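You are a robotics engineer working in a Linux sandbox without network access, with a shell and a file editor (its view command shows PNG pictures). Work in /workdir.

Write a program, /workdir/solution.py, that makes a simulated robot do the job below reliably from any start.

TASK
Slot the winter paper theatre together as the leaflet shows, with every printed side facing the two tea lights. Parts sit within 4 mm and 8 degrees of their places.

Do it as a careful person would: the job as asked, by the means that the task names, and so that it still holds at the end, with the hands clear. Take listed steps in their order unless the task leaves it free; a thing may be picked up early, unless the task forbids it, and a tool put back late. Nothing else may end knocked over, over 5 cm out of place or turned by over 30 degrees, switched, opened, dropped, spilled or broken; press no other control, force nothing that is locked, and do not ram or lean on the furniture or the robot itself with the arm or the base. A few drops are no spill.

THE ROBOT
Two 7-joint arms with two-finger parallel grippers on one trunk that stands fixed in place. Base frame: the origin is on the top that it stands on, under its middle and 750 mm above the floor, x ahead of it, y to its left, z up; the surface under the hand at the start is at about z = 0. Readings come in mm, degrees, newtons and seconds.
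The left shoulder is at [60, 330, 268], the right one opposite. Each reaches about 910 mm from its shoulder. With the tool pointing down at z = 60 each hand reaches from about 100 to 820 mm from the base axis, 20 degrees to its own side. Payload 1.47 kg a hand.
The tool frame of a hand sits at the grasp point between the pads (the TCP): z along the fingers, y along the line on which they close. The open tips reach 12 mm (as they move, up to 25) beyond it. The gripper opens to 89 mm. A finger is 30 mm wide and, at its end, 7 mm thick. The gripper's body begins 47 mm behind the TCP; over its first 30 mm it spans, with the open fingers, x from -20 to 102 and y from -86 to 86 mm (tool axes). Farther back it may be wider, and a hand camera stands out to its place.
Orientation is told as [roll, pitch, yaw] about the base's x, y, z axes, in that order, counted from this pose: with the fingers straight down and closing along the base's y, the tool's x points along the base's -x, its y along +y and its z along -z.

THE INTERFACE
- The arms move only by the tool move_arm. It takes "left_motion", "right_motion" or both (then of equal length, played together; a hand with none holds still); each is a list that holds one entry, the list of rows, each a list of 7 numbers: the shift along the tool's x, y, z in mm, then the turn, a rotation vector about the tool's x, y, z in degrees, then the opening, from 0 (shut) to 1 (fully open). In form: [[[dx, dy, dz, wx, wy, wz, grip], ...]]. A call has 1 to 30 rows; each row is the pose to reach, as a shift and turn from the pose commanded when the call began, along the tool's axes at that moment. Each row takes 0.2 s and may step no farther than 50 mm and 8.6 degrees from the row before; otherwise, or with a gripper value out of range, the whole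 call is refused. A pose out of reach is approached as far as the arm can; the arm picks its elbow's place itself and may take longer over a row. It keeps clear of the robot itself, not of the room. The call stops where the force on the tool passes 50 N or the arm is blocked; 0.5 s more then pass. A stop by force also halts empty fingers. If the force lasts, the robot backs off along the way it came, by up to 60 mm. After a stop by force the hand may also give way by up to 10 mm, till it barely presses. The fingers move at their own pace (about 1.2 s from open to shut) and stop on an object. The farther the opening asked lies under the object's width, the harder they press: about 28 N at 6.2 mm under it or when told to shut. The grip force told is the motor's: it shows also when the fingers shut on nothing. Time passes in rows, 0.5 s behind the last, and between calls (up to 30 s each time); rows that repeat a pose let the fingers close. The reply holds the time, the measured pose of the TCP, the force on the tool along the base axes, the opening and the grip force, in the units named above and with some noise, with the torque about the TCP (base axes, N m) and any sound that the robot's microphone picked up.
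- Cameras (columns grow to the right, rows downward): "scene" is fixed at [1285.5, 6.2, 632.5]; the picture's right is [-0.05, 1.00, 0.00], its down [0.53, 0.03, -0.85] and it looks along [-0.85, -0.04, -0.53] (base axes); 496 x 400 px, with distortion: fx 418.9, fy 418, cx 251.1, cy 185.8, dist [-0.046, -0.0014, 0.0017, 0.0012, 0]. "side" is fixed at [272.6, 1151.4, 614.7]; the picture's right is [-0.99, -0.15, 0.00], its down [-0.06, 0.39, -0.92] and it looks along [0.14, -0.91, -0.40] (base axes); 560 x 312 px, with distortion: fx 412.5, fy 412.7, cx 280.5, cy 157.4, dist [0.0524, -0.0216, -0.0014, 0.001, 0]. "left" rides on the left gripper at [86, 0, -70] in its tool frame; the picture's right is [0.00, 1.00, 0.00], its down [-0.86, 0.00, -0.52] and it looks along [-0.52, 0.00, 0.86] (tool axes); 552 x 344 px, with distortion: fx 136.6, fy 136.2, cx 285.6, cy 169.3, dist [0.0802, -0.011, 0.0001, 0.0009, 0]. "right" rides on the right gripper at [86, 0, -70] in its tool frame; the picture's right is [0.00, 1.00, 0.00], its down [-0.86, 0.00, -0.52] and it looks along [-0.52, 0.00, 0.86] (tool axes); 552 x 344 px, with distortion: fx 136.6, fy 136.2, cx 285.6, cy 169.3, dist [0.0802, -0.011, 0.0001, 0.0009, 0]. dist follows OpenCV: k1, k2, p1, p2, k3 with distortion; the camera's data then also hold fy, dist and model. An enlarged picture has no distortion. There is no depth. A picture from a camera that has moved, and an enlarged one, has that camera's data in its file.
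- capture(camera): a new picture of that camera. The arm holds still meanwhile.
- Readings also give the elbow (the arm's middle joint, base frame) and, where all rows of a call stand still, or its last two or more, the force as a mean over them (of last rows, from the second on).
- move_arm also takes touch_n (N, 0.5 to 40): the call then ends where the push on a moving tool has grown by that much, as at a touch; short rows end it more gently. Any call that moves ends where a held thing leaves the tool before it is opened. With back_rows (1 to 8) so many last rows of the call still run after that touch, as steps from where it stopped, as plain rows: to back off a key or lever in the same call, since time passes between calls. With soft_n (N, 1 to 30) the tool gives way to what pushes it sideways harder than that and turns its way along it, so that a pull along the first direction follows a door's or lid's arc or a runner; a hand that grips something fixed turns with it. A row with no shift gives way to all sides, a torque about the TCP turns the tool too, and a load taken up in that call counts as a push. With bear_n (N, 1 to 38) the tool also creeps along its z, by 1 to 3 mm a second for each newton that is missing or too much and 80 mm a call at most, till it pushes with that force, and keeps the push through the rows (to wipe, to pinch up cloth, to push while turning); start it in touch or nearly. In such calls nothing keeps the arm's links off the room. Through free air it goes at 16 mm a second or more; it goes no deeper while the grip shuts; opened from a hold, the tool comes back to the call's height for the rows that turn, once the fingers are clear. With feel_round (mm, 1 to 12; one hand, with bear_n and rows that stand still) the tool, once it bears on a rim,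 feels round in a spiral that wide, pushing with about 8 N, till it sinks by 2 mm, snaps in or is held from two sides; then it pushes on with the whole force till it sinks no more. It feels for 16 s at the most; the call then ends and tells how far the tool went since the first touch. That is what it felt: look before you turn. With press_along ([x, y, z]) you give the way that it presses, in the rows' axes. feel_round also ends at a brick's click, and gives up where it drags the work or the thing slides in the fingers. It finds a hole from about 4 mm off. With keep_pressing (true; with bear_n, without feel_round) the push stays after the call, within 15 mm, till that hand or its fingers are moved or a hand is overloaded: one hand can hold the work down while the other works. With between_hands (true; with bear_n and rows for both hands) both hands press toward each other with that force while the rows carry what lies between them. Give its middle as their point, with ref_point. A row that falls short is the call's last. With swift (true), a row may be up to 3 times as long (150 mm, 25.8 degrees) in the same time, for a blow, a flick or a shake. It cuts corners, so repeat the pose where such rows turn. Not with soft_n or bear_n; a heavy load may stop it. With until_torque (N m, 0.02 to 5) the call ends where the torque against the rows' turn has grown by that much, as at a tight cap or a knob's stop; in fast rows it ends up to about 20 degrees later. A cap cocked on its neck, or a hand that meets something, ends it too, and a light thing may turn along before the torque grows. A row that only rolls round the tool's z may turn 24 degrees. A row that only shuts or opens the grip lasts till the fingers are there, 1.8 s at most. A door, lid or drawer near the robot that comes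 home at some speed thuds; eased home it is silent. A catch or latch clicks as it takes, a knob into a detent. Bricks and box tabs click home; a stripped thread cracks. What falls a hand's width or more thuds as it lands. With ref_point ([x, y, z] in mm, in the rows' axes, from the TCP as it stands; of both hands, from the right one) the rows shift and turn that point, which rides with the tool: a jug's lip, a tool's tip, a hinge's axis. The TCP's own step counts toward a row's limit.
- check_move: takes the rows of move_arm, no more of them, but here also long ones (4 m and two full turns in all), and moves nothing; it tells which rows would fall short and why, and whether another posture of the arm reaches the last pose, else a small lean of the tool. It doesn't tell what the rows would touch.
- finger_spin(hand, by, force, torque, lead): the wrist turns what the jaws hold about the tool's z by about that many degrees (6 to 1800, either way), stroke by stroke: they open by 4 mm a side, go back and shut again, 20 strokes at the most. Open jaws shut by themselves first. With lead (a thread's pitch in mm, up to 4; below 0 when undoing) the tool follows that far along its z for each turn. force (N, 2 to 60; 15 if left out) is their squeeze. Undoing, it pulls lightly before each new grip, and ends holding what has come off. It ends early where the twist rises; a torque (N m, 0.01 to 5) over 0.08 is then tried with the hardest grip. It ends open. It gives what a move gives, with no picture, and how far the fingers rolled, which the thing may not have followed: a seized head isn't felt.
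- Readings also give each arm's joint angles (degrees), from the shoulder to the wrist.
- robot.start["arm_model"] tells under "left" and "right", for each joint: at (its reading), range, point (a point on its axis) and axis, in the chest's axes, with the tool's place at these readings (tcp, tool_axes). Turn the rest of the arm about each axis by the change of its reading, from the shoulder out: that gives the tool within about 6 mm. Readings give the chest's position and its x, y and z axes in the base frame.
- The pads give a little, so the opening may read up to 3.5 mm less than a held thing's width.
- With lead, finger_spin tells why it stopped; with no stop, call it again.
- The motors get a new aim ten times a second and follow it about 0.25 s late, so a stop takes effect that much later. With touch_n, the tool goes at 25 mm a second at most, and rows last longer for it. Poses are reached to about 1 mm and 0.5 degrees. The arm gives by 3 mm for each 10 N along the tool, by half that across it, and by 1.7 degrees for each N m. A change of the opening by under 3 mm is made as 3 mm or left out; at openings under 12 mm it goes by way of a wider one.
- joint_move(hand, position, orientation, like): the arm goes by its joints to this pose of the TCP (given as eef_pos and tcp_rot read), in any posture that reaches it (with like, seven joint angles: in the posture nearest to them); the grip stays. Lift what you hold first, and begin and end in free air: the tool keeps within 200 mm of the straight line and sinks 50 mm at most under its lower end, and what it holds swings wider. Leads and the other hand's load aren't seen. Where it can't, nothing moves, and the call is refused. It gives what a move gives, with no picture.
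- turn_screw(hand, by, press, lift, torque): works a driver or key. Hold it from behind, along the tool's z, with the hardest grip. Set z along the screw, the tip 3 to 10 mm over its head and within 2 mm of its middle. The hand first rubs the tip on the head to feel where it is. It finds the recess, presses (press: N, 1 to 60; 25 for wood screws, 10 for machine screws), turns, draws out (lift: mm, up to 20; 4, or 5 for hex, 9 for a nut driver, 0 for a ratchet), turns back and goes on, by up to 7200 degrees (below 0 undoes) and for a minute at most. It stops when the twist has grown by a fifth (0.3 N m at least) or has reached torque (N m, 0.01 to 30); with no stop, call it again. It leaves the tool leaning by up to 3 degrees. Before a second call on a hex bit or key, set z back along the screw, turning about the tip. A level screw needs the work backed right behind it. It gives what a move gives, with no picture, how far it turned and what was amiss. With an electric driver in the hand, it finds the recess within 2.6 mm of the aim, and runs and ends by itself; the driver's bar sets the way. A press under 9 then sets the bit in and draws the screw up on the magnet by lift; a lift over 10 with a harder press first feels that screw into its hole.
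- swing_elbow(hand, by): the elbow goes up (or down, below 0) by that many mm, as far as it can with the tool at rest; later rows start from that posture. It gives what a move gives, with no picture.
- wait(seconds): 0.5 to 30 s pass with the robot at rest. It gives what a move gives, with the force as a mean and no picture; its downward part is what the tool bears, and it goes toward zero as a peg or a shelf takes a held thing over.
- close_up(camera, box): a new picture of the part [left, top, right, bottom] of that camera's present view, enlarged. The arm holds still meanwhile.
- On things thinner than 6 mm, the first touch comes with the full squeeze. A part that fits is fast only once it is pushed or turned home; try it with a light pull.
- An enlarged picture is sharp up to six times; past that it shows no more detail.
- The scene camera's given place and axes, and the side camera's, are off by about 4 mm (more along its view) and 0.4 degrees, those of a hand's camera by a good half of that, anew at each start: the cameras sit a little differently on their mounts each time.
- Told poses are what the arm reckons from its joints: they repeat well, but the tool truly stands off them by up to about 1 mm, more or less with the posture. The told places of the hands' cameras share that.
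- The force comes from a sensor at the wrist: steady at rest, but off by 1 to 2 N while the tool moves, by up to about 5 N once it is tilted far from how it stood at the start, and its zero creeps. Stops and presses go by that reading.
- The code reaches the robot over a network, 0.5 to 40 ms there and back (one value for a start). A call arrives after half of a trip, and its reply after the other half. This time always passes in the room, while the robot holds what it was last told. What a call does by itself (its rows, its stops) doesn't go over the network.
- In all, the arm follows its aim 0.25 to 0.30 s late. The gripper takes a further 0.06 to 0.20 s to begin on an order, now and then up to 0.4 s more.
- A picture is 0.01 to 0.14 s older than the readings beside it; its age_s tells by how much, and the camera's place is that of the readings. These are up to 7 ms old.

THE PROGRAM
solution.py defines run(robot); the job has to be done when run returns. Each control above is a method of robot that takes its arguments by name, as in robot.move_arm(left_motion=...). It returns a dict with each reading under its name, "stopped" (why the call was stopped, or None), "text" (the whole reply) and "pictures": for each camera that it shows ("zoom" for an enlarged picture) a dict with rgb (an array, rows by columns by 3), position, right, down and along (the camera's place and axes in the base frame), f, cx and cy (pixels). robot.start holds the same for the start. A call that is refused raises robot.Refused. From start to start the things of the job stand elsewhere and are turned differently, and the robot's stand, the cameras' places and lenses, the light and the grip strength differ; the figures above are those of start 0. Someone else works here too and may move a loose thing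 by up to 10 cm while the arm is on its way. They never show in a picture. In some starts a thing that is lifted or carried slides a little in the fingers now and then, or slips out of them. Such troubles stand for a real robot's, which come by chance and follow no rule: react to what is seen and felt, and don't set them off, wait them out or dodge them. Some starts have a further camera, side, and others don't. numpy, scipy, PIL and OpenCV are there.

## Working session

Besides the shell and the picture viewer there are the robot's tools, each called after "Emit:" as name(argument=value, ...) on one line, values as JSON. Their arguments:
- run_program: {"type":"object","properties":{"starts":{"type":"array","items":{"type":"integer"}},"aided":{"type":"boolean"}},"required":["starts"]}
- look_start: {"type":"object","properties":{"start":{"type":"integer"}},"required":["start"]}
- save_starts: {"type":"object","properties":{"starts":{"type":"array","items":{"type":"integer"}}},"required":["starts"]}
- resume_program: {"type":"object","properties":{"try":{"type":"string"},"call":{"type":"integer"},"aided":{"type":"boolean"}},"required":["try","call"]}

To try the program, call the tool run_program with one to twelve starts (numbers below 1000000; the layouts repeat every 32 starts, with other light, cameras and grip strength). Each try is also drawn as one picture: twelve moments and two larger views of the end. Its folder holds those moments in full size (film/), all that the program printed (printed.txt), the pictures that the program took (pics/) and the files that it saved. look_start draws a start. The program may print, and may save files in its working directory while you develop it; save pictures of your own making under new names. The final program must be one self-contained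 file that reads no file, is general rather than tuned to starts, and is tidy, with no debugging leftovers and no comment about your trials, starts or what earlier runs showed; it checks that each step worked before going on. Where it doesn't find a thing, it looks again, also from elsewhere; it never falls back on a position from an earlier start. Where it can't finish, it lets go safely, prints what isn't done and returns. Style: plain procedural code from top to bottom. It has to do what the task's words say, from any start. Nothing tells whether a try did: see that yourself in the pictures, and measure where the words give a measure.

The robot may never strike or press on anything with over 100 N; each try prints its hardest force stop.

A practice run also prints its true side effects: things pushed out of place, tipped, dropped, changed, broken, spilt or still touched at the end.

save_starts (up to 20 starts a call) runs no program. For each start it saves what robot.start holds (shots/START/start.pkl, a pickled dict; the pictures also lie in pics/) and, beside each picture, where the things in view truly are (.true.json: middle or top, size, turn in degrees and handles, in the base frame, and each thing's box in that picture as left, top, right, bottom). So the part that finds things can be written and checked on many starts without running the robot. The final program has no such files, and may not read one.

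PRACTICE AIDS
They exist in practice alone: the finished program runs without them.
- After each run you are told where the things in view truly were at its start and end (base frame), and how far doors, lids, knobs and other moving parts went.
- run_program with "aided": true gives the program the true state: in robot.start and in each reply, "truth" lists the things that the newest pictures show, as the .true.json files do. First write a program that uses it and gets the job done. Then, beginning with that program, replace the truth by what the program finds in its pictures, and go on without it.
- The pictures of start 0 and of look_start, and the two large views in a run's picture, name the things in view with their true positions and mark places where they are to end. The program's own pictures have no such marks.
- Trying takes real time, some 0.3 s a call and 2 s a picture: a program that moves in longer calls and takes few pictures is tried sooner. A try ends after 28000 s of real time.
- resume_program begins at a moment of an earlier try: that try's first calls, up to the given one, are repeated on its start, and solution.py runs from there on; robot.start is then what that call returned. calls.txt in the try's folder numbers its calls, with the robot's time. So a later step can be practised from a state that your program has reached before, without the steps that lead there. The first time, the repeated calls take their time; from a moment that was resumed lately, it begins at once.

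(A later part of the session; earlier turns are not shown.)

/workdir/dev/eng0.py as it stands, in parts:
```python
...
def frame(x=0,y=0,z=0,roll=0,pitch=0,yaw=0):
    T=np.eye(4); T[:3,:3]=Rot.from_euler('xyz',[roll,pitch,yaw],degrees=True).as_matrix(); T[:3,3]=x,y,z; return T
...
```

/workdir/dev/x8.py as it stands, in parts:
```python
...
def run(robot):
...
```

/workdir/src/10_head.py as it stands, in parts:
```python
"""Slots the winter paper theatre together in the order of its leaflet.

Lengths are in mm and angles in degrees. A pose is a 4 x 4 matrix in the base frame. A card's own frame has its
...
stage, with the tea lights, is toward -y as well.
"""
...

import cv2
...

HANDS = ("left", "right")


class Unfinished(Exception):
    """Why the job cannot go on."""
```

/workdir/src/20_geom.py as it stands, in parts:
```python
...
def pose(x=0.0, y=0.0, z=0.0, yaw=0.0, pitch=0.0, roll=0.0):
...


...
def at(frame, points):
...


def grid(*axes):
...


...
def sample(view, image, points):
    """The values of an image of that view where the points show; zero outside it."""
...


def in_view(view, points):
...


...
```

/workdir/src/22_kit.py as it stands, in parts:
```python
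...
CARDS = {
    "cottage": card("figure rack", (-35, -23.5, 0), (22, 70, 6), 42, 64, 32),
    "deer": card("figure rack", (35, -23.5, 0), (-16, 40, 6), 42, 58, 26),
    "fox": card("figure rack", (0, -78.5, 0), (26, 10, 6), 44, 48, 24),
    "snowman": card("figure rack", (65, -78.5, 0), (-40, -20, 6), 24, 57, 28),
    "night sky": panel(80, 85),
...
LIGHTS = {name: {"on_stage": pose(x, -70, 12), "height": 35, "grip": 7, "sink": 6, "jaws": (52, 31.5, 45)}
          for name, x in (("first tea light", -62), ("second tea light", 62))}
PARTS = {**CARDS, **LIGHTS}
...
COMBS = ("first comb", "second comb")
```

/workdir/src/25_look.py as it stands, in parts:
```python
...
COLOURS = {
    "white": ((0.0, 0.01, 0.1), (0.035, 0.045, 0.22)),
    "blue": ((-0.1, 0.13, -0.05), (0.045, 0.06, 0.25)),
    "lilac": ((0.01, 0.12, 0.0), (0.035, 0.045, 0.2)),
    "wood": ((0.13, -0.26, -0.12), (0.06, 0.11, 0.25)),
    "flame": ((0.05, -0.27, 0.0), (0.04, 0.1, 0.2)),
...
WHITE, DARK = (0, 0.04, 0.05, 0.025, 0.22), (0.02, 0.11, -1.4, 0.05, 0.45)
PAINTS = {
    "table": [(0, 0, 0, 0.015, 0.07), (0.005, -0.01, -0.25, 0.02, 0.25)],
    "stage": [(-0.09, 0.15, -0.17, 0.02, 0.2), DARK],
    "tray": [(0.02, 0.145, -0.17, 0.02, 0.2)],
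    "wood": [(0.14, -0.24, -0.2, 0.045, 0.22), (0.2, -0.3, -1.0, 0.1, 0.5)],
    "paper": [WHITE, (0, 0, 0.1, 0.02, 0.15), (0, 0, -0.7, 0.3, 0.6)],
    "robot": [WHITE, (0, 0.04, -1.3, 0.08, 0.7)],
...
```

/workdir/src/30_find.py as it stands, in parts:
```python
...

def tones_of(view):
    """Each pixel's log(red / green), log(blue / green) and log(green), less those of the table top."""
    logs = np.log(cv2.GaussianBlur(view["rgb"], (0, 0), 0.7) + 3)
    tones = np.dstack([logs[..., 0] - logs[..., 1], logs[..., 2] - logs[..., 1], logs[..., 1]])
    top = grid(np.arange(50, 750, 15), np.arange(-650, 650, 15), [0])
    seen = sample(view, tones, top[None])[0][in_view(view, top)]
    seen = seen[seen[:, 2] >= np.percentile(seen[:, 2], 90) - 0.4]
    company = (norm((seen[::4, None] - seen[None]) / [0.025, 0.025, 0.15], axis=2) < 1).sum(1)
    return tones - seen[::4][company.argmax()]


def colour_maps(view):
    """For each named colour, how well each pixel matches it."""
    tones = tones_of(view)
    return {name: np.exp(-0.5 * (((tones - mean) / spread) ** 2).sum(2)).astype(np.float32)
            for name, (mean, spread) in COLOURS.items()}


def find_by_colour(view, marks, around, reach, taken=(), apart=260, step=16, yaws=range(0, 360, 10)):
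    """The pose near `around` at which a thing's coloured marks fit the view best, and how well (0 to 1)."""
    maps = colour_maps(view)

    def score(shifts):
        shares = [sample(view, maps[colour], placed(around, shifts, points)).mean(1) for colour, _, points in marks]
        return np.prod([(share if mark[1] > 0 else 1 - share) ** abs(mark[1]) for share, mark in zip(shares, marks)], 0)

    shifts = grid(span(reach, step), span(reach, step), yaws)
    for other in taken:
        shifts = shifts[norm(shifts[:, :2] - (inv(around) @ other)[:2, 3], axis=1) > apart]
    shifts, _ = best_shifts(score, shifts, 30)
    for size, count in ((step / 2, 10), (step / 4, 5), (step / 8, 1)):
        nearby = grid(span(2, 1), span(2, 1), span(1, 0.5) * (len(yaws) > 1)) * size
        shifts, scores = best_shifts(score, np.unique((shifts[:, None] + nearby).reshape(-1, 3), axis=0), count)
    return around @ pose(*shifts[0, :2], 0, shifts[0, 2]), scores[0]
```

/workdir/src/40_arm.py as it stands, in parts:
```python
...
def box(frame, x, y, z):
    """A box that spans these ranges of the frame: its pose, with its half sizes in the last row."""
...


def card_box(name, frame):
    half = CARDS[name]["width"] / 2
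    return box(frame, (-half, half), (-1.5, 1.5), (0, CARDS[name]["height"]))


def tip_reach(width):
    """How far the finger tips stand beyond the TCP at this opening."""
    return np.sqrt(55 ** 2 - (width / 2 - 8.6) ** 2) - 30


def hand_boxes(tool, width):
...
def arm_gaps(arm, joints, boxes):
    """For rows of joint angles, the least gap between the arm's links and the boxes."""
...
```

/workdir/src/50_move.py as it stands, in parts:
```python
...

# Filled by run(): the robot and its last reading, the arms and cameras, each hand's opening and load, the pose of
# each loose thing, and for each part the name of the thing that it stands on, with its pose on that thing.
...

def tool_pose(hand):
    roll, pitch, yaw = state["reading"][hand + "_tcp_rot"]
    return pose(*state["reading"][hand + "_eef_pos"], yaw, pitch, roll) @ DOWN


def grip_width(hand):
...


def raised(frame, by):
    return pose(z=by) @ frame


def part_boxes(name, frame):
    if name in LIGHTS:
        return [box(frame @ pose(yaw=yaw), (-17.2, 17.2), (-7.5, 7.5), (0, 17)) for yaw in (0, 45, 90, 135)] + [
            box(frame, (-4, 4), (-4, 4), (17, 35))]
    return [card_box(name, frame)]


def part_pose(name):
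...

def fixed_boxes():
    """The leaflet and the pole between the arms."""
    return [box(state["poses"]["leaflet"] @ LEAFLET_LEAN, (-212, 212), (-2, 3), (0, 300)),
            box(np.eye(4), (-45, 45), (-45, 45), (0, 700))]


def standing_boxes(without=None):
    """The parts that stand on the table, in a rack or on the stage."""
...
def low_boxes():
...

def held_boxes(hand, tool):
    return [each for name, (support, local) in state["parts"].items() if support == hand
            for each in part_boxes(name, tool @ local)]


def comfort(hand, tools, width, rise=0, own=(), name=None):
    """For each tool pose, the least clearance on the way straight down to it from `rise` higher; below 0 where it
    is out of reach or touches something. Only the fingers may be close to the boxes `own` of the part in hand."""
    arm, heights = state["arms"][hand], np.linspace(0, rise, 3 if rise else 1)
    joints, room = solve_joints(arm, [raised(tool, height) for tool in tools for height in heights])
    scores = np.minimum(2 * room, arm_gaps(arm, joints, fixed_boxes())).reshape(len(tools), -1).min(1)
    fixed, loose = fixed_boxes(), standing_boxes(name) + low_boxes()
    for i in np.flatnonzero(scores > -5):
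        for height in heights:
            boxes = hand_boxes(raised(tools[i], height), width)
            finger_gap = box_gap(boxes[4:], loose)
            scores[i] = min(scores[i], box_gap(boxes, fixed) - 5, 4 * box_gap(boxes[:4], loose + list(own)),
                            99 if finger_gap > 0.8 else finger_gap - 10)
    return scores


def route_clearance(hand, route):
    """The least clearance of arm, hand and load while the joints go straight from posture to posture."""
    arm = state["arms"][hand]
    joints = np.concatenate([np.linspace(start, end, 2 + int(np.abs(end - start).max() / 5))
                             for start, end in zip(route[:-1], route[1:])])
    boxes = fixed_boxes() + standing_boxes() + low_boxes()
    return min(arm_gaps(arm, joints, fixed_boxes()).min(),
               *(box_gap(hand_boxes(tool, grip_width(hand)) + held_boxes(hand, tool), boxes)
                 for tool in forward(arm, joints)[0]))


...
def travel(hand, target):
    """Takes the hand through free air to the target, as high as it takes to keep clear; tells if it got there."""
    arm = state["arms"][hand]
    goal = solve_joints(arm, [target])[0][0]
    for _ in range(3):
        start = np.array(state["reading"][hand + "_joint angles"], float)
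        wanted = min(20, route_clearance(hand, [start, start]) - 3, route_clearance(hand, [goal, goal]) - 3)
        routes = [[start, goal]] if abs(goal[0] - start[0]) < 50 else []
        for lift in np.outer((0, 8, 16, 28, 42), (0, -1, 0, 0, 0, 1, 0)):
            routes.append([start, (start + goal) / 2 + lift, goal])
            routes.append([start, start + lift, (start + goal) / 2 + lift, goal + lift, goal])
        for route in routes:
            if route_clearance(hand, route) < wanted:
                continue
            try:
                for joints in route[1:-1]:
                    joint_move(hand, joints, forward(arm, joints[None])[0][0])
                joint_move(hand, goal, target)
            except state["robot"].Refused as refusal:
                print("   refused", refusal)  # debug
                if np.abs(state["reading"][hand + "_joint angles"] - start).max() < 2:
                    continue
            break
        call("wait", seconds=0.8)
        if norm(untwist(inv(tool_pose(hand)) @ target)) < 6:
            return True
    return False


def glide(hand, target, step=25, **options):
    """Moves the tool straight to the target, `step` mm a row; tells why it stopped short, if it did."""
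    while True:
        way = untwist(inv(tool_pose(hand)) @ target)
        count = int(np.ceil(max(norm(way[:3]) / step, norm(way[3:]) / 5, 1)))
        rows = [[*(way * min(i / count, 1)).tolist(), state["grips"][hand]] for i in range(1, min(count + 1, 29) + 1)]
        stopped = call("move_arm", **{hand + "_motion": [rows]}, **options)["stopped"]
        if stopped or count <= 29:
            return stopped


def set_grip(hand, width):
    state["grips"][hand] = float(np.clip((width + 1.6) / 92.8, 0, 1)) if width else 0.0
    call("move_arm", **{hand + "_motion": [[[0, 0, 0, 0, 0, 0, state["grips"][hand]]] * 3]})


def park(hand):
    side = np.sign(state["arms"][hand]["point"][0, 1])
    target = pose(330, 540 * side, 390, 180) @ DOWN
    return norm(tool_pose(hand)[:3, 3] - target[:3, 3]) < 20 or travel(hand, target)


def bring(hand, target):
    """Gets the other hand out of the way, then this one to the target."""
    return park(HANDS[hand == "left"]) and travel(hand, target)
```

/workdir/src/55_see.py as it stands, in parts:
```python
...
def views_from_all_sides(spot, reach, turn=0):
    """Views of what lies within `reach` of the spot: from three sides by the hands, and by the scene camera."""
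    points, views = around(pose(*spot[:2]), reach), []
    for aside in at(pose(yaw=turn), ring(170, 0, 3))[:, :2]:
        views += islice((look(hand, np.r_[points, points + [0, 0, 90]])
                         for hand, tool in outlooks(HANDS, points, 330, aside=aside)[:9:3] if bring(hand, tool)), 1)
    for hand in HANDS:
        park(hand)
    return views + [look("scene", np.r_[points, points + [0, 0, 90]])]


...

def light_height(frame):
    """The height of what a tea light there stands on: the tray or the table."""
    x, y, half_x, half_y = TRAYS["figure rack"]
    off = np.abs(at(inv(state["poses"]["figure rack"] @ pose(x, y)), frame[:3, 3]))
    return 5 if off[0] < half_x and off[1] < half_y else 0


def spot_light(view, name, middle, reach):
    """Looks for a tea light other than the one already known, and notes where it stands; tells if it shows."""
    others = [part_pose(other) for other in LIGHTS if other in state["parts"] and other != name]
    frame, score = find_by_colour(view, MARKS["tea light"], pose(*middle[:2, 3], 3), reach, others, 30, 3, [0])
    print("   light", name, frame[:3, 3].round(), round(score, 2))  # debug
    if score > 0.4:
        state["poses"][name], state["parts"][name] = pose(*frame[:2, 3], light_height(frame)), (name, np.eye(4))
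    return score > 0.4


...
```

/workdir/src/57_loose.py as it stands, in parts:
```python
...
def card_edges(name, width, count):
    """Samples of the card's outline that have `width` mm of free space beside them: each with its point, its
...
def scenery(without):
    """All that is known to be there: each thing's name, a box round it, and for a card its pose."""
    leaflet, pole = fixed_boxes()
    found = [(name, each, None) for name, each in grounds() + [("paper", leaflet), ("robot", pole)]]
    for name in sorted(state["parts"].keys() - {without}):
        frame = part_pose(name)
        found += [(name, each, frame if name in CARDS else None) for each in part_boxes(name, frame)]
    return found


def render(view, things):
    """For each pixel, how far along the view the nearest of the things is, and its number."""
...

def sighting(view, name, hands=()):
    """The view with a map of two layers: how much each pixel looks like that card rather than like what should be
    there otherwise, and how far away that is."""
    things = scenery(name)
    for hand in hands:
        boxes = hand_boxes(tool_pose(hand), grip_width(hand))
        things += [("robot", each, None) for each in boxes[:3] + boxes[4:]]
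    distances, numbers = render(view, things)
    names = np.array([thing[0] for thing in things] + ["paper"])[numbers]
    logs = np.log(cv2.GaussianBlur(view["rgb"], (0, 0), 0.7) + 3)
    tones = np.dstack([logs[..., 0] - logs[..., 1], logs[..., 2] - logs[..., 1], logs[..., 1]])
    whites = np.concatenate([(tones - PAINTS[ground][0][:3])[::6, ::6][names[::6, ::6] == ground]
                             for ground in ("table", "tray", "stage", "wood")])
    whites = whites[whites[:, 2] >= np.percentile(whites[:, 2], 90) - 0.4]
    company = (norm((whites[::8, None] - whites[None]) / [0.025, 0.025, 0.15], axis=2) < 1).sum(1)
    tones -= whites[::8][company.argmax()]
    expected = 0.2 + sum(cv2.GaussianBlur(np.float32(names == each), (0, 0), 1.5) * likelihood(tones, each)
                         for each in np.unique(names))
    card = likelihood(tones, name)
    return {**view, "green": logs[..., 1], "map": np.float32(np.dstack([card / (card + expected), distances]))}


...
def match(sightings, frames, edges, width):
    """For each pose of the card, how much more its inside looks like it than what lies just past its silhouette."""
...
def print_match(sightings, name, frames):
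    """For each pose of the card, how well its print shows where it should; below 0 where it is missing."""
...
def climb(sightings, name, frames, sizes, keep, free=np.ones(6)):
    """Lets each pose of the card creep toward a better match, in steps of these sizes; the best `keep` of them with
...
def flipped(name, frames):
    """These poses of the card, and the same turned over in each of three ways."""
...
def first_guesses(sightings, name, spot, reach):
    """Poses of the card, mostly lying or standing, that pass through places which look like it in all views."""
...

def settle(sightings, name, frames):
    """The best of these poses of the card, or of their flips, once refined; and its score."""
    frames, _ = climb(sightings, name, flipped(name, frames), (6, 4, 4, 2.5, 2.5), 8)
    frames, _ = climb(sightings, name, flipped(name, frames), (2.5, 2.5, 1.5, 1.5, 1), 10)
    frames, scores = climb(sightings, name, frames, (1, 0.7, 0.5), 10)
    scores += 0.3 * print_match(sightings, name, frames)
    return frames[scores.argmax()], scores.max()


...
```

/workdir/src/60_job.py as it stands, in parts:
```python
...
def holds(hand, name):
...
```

```bash
cd /workdir && cp -r src dev/src_v1 && python - <<'E'
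def sub(p,pairs):
    s=open(p).read()
    for a,b in pairs:
        if isinstance(a,tuple): a=s[s.index(a[0]):(s.index(a[1]) if a[1] else None)]
        assert a in s,(p,a[:60]); s=s.replace(a,b)
    open(p,'w').write(s)
sub('src/10_head.py',[('''    """Why the job cannot go on."""
''','''    """Why the job cannot go on."""


class Dropped(Exception):
    """The part has left the fingers."""
''')])
sub('src/30_find.py',[(('def tones_of','def find_by_colour'),'''def tones_of(view):
    """Each pixel's log(red / green), log(blue / green) and log(green)."""
    logs = np.log(cv2.GaussianBlur(view["rgb"], (0, 0), 0.7) + 3)
    return np.dstack([logs[..., 0] - logs[..., 1], logs[..., 2] - logs[..., 1], logs[..., 1]])


def commonest(tones):
    """The commonest of the brighter tones."""
    tones = tones[tones[:, 2] >= np.percentile(tones[:, 2], 90) - 0.4]
    tried = tones[::len(tones) // 400 + 1]
    return tried[(norm((tried[:, None] - tones[None]) / [0.025, 0.025, 0.15], axis=2) < 1).sum(1).argmax()]


def colour_maps(view):
    """For each named colour, how well each pixel matches it, with the table top taken as white."""
    tones, top = tones_of(view), grid(np.arange(50, 750, 15), np.arange(-650, 650, 15), [0])
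    tones -= commonest(sample(view, tones, top[None])[0][in_view(view, top)])
    return {name: np.exp(-0.5 * (((tones - mean) / spread) ** 2).sum(2)).astype(np.float32)
            for name, (mean, spread) in COLOURS.items()}


''')])
sub('src/40_arm.py',[(('def card_box','def tip_reach'),'')])
sub('src/25_look.py',[('"paper": [WHITE, (0, 0, 0.1, 0.02, 0.15), ','"paper": [(0, 0, 0.1, 0.02, 0.15), WHITE, ')])
open('src/23_shapes.py','a').write('''
# Rectangles that together cover a crest more closely than one does: from x, to x, height.
BLOCKS = {"moon crest": ((-73, 73, 14), (-55, 10, 26), (13, 48, 47)), "star crest": ((-73, 73, 14), (-45, 45, 22), (-16, 16, 45))}

# Where a card that lies flat can be pinched edge to edge: the middle of the pads (x, z), the angle of the line on
# which they close, and the width between them.
AT_TAB = (0, -4.5, 0, 20)
AT_BARS = [(x, z, 0, 13) for x in (-68.5, 68.5) for z in (80, 66, 52)]
AT_TOP = [(x, 105, 90, 14) for x in (-30, 0, 30)]
PINCHES = {
    "cottage": [AT_TAB, (0, 24, 0, 34), (0, 32, 90, 64)],
    "deer": [AT_TAB, (0, 6, 0, 30), (-4, 29, 90, 58)],
    "fox": [AT_TAB, (3.5, 28, 0, 33), (-4, 24, 90, 48)],
    "snowman": [AT_TAB, (0, 19, 0, 24), (0, 28.5, 90, 57)],
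    "night sky": [(side * x, z, -side * angle, 12) for side in (-1, 1) for x, z, angle in ((75.6, 120.1, 20), (78.1, 119.7, 30))],
    "hill": AT_BARS[:1] + AT_BARS[3:5] + AT_TOP + [(24, 14.4, 90, 28.8)],
    "forest": AT_TOP + [(x, 12.5, 90, 25) for x in (-16, 18)],
    "icicles": AT_BARS + [(0, 11.2, 90, 22.4)],
    "curtain": [(x, 48, 0, 18.6) for x in (-65.7, 65.7)] + [(0, 103.7, 90, 16.6)] + [(x, 10.2, 90, 20.5) for x in (-34, 0, 34)],
    **dict.fromkeys(COMBS, [(x, 15, 90, 30) for x in (-60, -45, -15, 15, 45, 60)]),
    "moon crest": [(-72, 7, 90, 14), (67, 7, 90, 14), (-34, 13, 90, 26), (-4, 11, 90, 22)],
    "star crest": [(x, 7, 90, 14) for x in (-65, 65)] + [(x, 11, 90, 22) for x in (-33, 33)] + [(0, 22.5, 90, 45)],
    "sleigh": [AT_TAB, (1, 25, 10, 40), (-6, 17.5, 90, 35)],
}
''')
sub('src/50_move.py',[
(('# Filled by run()','def tool_pose'),'''# Filled by run(): the robot and its last reading, the arms and cameras, the opening asked of each hand, the pose of
# each loose thing, and for each part what it stands on or which hand holds it, with its pose there. A part that lies
# about stands on itself, and one that has to be looked for is "nowhere".
state = {}


def call(control, **arguments):
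    reply = getattr(state["robot"], control)(**arguments)
    if "left the tool" in str(reply.get("stopped")):
        reply = {**state["robot"].wait(seconds=0.5), "stopped": reply["stopped"]}
    if "left_eef_pos" in reply:
        state["reading"] = reply
    if any(support in HANDS and not holds(support) for support, _ in state["parts"].values()):
        raise Dropped
    return reply


def other(hand):
    return HANDS[hand == "left"]


'''),
('''def raised(frame, by):''','''def holds(hand):
    return grip_width(hand) > state["openings"][hand] + 1.3


def raised(frame, by):'''),
('''    return [card_box(name, frame)]
''','''    whole = (-CARDS[name]["width"] / 2, CARDS[name]["width"] / 2, CARDS[name]["height"])
    return [box(frame, (left, right), (-1.5, 1.5), (0, top)) for left, right, top in BLOCKS.get(name, [whole])]
'''),
('''def fixed_boxes():''','''def middle_of(name):
    return at(part_pose(name), [0, 0, PARTS[name]["height"] / 2])


def set_loose(name, frame):
    state["poses"][name], state["parts"][name] = frame, (name, np.eye(4))


def fixed_boxes():'''),
('''    fixed, loose = fixed_boxes(), standing_boxes(name) + low_boxes()
    for i in np.flatnonzero(scores > -5):
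''','''    fixed, loose = fixed_boxes(), standing_boxes(name) + low_boxes()
    for i in np.flatnonzero(scores > -5):
        scores[i] = min(scores[i], 2 * arm_gaps(arm, joints[i * len(heights)][None], loose)[0])
'''),
('''    boxes = fixed_boxes() + standing_boxes() + low_boxes()
    return min(arm_gaps(arm, joints, fixed_boxes()).min(),
''','''    resting = tool_pose(other(hand))
    boxes = (fixed_boxes() + standing_boxes() + low_boxes() + hand_boxes(resting, grip_width(other(hand)))
             + held_boxes(other(hand), resting))
    return min(arm_gaps(arm, joints, boxes).min(),
'''),
('''def glide(hand, target, step=25, **options):''','''def grip_of(hand):
    """The opening asked of the hand, from 0 to 1."""
    return float(np.clip((state["openings"][hand] + 1.6) / 92.8, 0, 1)) if state["openings"][hand] else 0.0


def glide(hand, target, step=25, **options):'''),
('.tolist(), state["grips"][hand]] for','.tolist(), grip_of(hand)] for'),
(('def set_grip','def park'),'''def set_grip(hand, width, back=0):
    """Opens or shuts the fingers to that width, while the tool draws back by so much."""
    state["openings"][hand] = width
    call("move_arm", **{hand + "_motion": [[[0, 0, -float(back), 0, 0, 0, grip_of(hand)]] * 3]})


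def lift(hand, by):
    """Raises the tool, slowly at first."""
    top = raised(tool_pose(hand), by)
    glide(hand, raised(tool_pose(hand), min(by, 16)), 4)
    glide(hand, top)


'''),
('park(HANDS[hand == "left"])','park(other(hand))'),
('for lift in np.outer','for over in np.outer'),('/ 2 + lift, goal])','/ 2 + over, goal])'),('[start, start + lift, (start + goal) / 2 + lift, goal + lift, goal]','[start, start + over, (start + goal) / 2 + over, goal + over, goal]'),
])
sub('src/55_see.py',[
('''    others = [part_pose(other) for other in LIGHTS if other in state["parts"] and other != name]''','''    others = [part_pose(each) for each in LIGHTS if each != name and state["parts"][each][0] != "nowhere"]'''),
('''        state["poses"][name], state["parts"][name] = pose(*frame[:2, 3], light_height(frame)), (name, np.eye(4))''','''        set_loose(name, pose(*frame[:2, 3], light_height(frame)))'''),
(('def light_height','def spot_light'),'''def light_height(frame):
    """The height of what a tea light there stands on."""
    return ground_under(frame[:3, 3])


'''),
])
sub('src/50_move.py',[('''def held_boxes''','''def ground_under(point):
    """The height of the table, tray, plate or stage under the point."""
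    return max(2 * each[3, 2] if each[2, 3] > 0 else 0 for each in low_boxes()
               if (np.abs((point - each[:3, 3]) @ each[:3, :2]) < each[3, :2]).all() or each[2, 3] < 0)


def held_boxes''')])
sub('src/57_loose.py',[
(('def sighting','    expected = 0.2'),'''def sighting(view, name):
    """The view with a map of two layers: how much each pixel looks like that card rather than like what should be
    there otherwise, and how far away that is."""
    things = scenery(name)
    distances, numbers = render(view, things)
    names, tones = np.array([thing[0] for thing in things] + ["paper"])[numbers], tones_of(view)
    whites = [(tones - PAINTS[ground][0][:3])[::5, ::5][names[::5, ::5] == ground]
              for ground in ("table", "tray", "stage", "wood", "paper")]
    tones -= commonest(np.concatenate(whites + [tones[-1, :1]]))
'''),
('"green": logs[..., 1]','"green": tones[..., 2].copy()'),
('''    for name in sorted(state["parts"].keys() - {without}):''','''    for hand in HANDS:
        boxes = hand_boxes(tool_pose(hand), grip_width(hand))
        found += [("robot", each, None) for each in boxes[:3] + boxes[4:]]
    for name in sorted(state["parts"].keys() - {without}):'''),
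(('def settle',None),'''def support_for(sightings, name, frame):
    """How well the sightings bear out the card at that pose: near 0 or below where they do not."""
    return match(sightings, frame[None], card_edges(name, 2.5, 150), 2.5)[0]


def find_card(sightings, name, spot, reach, likely):
    """The pose that fits the card best: within `reach` of the spot, or near one of the likely poses."""
    frames, _ = climb(sightings, name, first_guesses(sightings, name, spot, reach), (12, 9, 9), 100)
    frames, _ = climb(sightings, name, frames, (9, 6, 6, 4), 16)
    frames, _ = climb(sightings, name, flipped(name, frames), (6, 4, 4, 2.5, 2.5), 8)
    frames, _ = climb(sightings, name, np.r_[flipped(name, frames), likely], (2.5, 2.5, 1.5, 1.5, 1), 10)
    frames, scores = climb(sightings, name, frames, (1, 0.7, 0.5), 10)
    return frames[(scores + 0.3 * print_match(sightings, name, frames)).argmax()]


def refit(sightings, name, frame, size, free=np.ones(6)):
    """The pose that fits the card best within some `size` mm of that frame."""
    frames, _ = climb(sightings, name, np.tile(frame, (12, 1, 1)), np.geomspace(size, 1, 5), 4, free)
    return climb(sightings, name, frames, (0.7, 0.5, 0.3), 1, free)[0][0]
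'''),
])
E
grep -n "grips\|card_box" src/*.py dev/debug.py | cut -c1-140
```

```text
src/60_job.py:154:        call("move_arm", **{hand + "_motion": [[[0, 0, 0, 0, 0, 0, state["grips"][hand]]] * 14]}, bear_n=4,
src/60_job.py:250:    state.update(robot=robot, reading=start, poses={}, corrections={}, grips=dict.fromkeys(HANDS, 1.0),
dev/debug.py:53:    _pk.dump(dict(tag=tag, view={**view, "rgb": cv2.imencode(".png", view["rgb"].astype(np.uint8))[1]}, state={k: state[k] f
```

```bash
cd /workdir && ls -la . src dev && wc -l src/*.py && cat build.sh
```

```text
.:
total 132
drwxr-xr-x 10 agent agent  4096 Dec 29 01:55 .
drwxr-xr-x 22 root  root   4096 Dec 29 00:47 ..
drwxr-xr-x  2 agent agent  4096 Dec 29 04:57 __pycache__
-rwxr-xr-x  1 agent agent   205 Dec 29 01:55 build.sh
drwxr-xr-x  3 agent agent  4096 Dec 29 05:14 dev
-rw-r--r--  1 agent agent   627 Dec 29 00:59 mont.py
drwxr-xr-x  2 agent agent  4096 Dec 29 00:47 pics
drwxr-xr-x 44 agent agent  4096 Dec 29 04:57 runs
drwxr-xr-x 22 agent agent  4096 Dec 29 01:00 shots
-rw-r--r--  1 agent agent 69872 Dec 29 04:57 solution.py
drwxr-xr-x  2 agent agent  4096 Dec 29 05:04 src
drwxr-xr-x  3 agent agent  4096 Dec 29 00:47 start0
-rw-r--r--  1 agent agent   313 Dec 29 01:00 truth.py
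drwxr-xr-x  2 agent agent  4096 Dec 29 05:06 v

dev:
total 37756
drwxr-xr-x  3 agent agent     4096 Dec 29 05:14 .
drwxr-xr-x 10 agent agent     4096 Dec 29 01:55 ..
-rw-r--r--  1 agent agent     1178 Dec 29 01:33 D.pkl
-rw-r--r--  1 agent agent      457 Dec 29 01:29 D3.pkl
-rw-r--r--  1 agent agent     3362 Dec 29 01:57 LF.pkl
-rw-r--r--  1 agent agent     2049 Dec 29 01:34 an.py
-rw-r--r--  1 agent agent     2943 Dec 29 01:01 base0.py
-rw-r--r--  1 agent agent      953 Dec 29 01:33 cal1.py
-rw-r--r--  1 agent agent     5510 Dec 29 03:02 debug.py
-rw-r--r--  1 agent agent     2939 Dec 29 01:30 eng0.py
-rw-r--r--  1 agent agent      324 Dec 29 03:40 f1.py
-rw-r--r--  1 agent agent      879 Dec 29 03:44 f2.py
-rw-r--r--  1 agent agent      547 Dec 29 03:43 f3.py
-rw-r--r--  1 agent agent     1754 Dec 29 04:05 f4.py
-rw-r--r--  1 agent agent     1123 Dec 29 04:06 f5.py
-rw-r--r--  1 agent agent 29890710 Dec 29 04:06 flats.pkl
-rw-r--r--  1 agent agent      140 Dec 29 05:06 fm.py
-rw-r--r--  1 agent agent      871 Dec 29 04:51 g0.py
-rw-r--r--  1 agent agent      289 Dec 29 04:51 g1.py
-rw-r--r--  1 agent agent      899 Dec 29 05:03 g10.py
-rw-r--r--  1 agent agent     1375 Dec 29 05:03 g11.py
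-rw-r--r--  1 agent agent      223 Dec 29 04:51 g2.py
-rw-r--r--  1 agent agent     1047 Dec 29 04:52 g3.py
-rw-r--r--  1 agent agent      812 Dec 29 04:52 g4.py
-rw-r--r--  1 agent agent      445 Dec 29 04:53 g5.py
-rw-r--r--  1 agent agent      693 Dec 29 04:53 g6.py
-rw-r--r--  1 agent agent      805 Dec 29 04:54 g7.py
-rw-r--r--  1 agent agent     1497 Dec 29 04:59 g8.py
-rw-r--r--  1 agent agent      931 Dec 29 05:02 g9.py
-rw-r--r--  1 agent agent     1772 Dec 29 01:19 kin0.py
-rw-r--r--  1 agent agent     1666 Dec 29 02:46 lib.py
-rw-r--r--  1 agent agent      500 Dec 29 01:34 m1.py
-rw-r--r--  1 agent agent     2793 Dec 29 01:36 m2.py
-rw-r--r--  1 agent agent     1082 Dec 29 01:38 m3.py
-rw-r--r--  1 agent agent      408 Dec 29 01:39 m4.py
-rw-r--r--  1 agent agent      572 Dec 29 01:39 m5.py
-rw-r--r--  1 agent agent     1089 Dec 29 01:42 m6.py
-rw-r--r--  1 agent agent      655 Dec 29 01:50 m7.py
-rw-r--r--  1 agent agent      806 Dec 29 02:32 mkres.py
-rw-r--r--  1 agent agent   762063 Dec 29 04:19 resume_state.pkl
-rw-r--r--  1 agent agent      600 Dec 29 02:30 s1.py
-rw-r--r--  1 agent agent      864 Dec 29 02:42 s2.py
-rw-r--r--  1 agent agent      654 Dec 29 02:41 s3.py
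-rw-r--r--  1 agent agent      870 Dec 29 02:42 s4.py
-rw-r--r--  1 agent agent      647 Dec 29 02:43 s5.py
-rw-r--r--  1 agent agent      333 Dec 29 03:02 s6.py
drwxr-xr-x  2 agent agent     4096 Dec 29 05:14 src_v1
-rw-r--r--  1 agent agent      716 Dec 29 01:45 t1.py
-rw-r--r--  1 agent agent     1225 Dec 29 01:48 t2.py
-rw-r--r--  1 agent agent     1507 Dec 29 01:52 t3.py
-rw-r--r--  1 agent agent      969 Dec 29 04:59 t4.py
-rw-r--r--  1 agent agent     1332 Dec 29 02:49 t5.py
-rw-r--r--  1 agent agent      694 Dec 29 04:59 t6.py
-rw-r--r--  1 agent agent  7754932 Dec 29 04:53 tones.pkl
-rw-r--r--  1 agent agent     1557 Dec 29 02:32 x1.py
-rw-r--r--  1 agent agent     3208 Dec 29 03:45 x2.py
-rw-r--r--  1 agent agent     2904 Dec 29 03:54 x3.py
-rw-r--r--  1 agent agent     3657 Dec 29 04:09 x4.py
-rw-r--r--  1 agent agent     3714 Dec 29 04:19 x5.py
-rw-r--r--  1 agent agent     3218 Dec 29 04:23 x6.py
-rw-r--r--  1 agent agent      550 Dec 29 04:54 x7.py
-rw-r--r--  1 agent agent     1521 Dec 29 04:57 x8.py

src:
total 112
drwxr-xr-x  2 agent agent  4096 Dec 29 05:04 .
drwxr-xr-x 10 agent agent  4096 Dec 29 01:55 ..
-rw-r--r--  1 agent agent   724 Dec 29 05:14 10_head.py
-rw-r--r--  1 agent agent  3455 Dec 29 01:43 20_geom.py
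-rw-r--r--  1 agent agent  2078 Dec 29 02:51 22_kit.py
-rw-r--r--  1 agent agent  4409 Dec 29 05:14 23_shapes.py
-rw-r--r--  1 agent agent  4369 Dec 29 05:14 25_look.py
-rw-r--r--  1 agent agent  2166 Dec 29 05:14 30_find.py
-rw-r--r--  1 agent agent  5630 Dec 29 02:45 32_fit.py
-rw-r--r--  1 agent agent  5415 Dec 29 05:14 40_arm.py
-rw-r--r--  1 agent agent  9050 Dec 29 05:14 50_move.py
-rw-r--r--  1 agent agent 15306 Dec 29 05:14 55_see.py
-rw-r--r--  1 agent agent 11760 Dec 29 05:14 57_loose.py
-rw-r--r--  1 agent agent 13673 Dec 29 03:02 60_job.py
   24 src/10_head.py
   89 src/20_geom.py
   38 src/22_kit.py
   67 src/23_shapes.py
   76 src/25_look.py
   41 src/30_find.py
  103 src/32_fit.py
   99 src/40_arm.py
  208 src/50_move.py
  304 src/55_see.py
  209 src/57_loose.py
  271 src/60_job.py
 1529 total
#!/bin/bash
cd /workdir
if [ "$1" = final ]; then cat src/*.py | grep -v '# debug$' > solution.py; else cat src/*.py dev/debug.py $1 > solution.py; fi
python -m py_compile solution.py && wc -l solution.py
```

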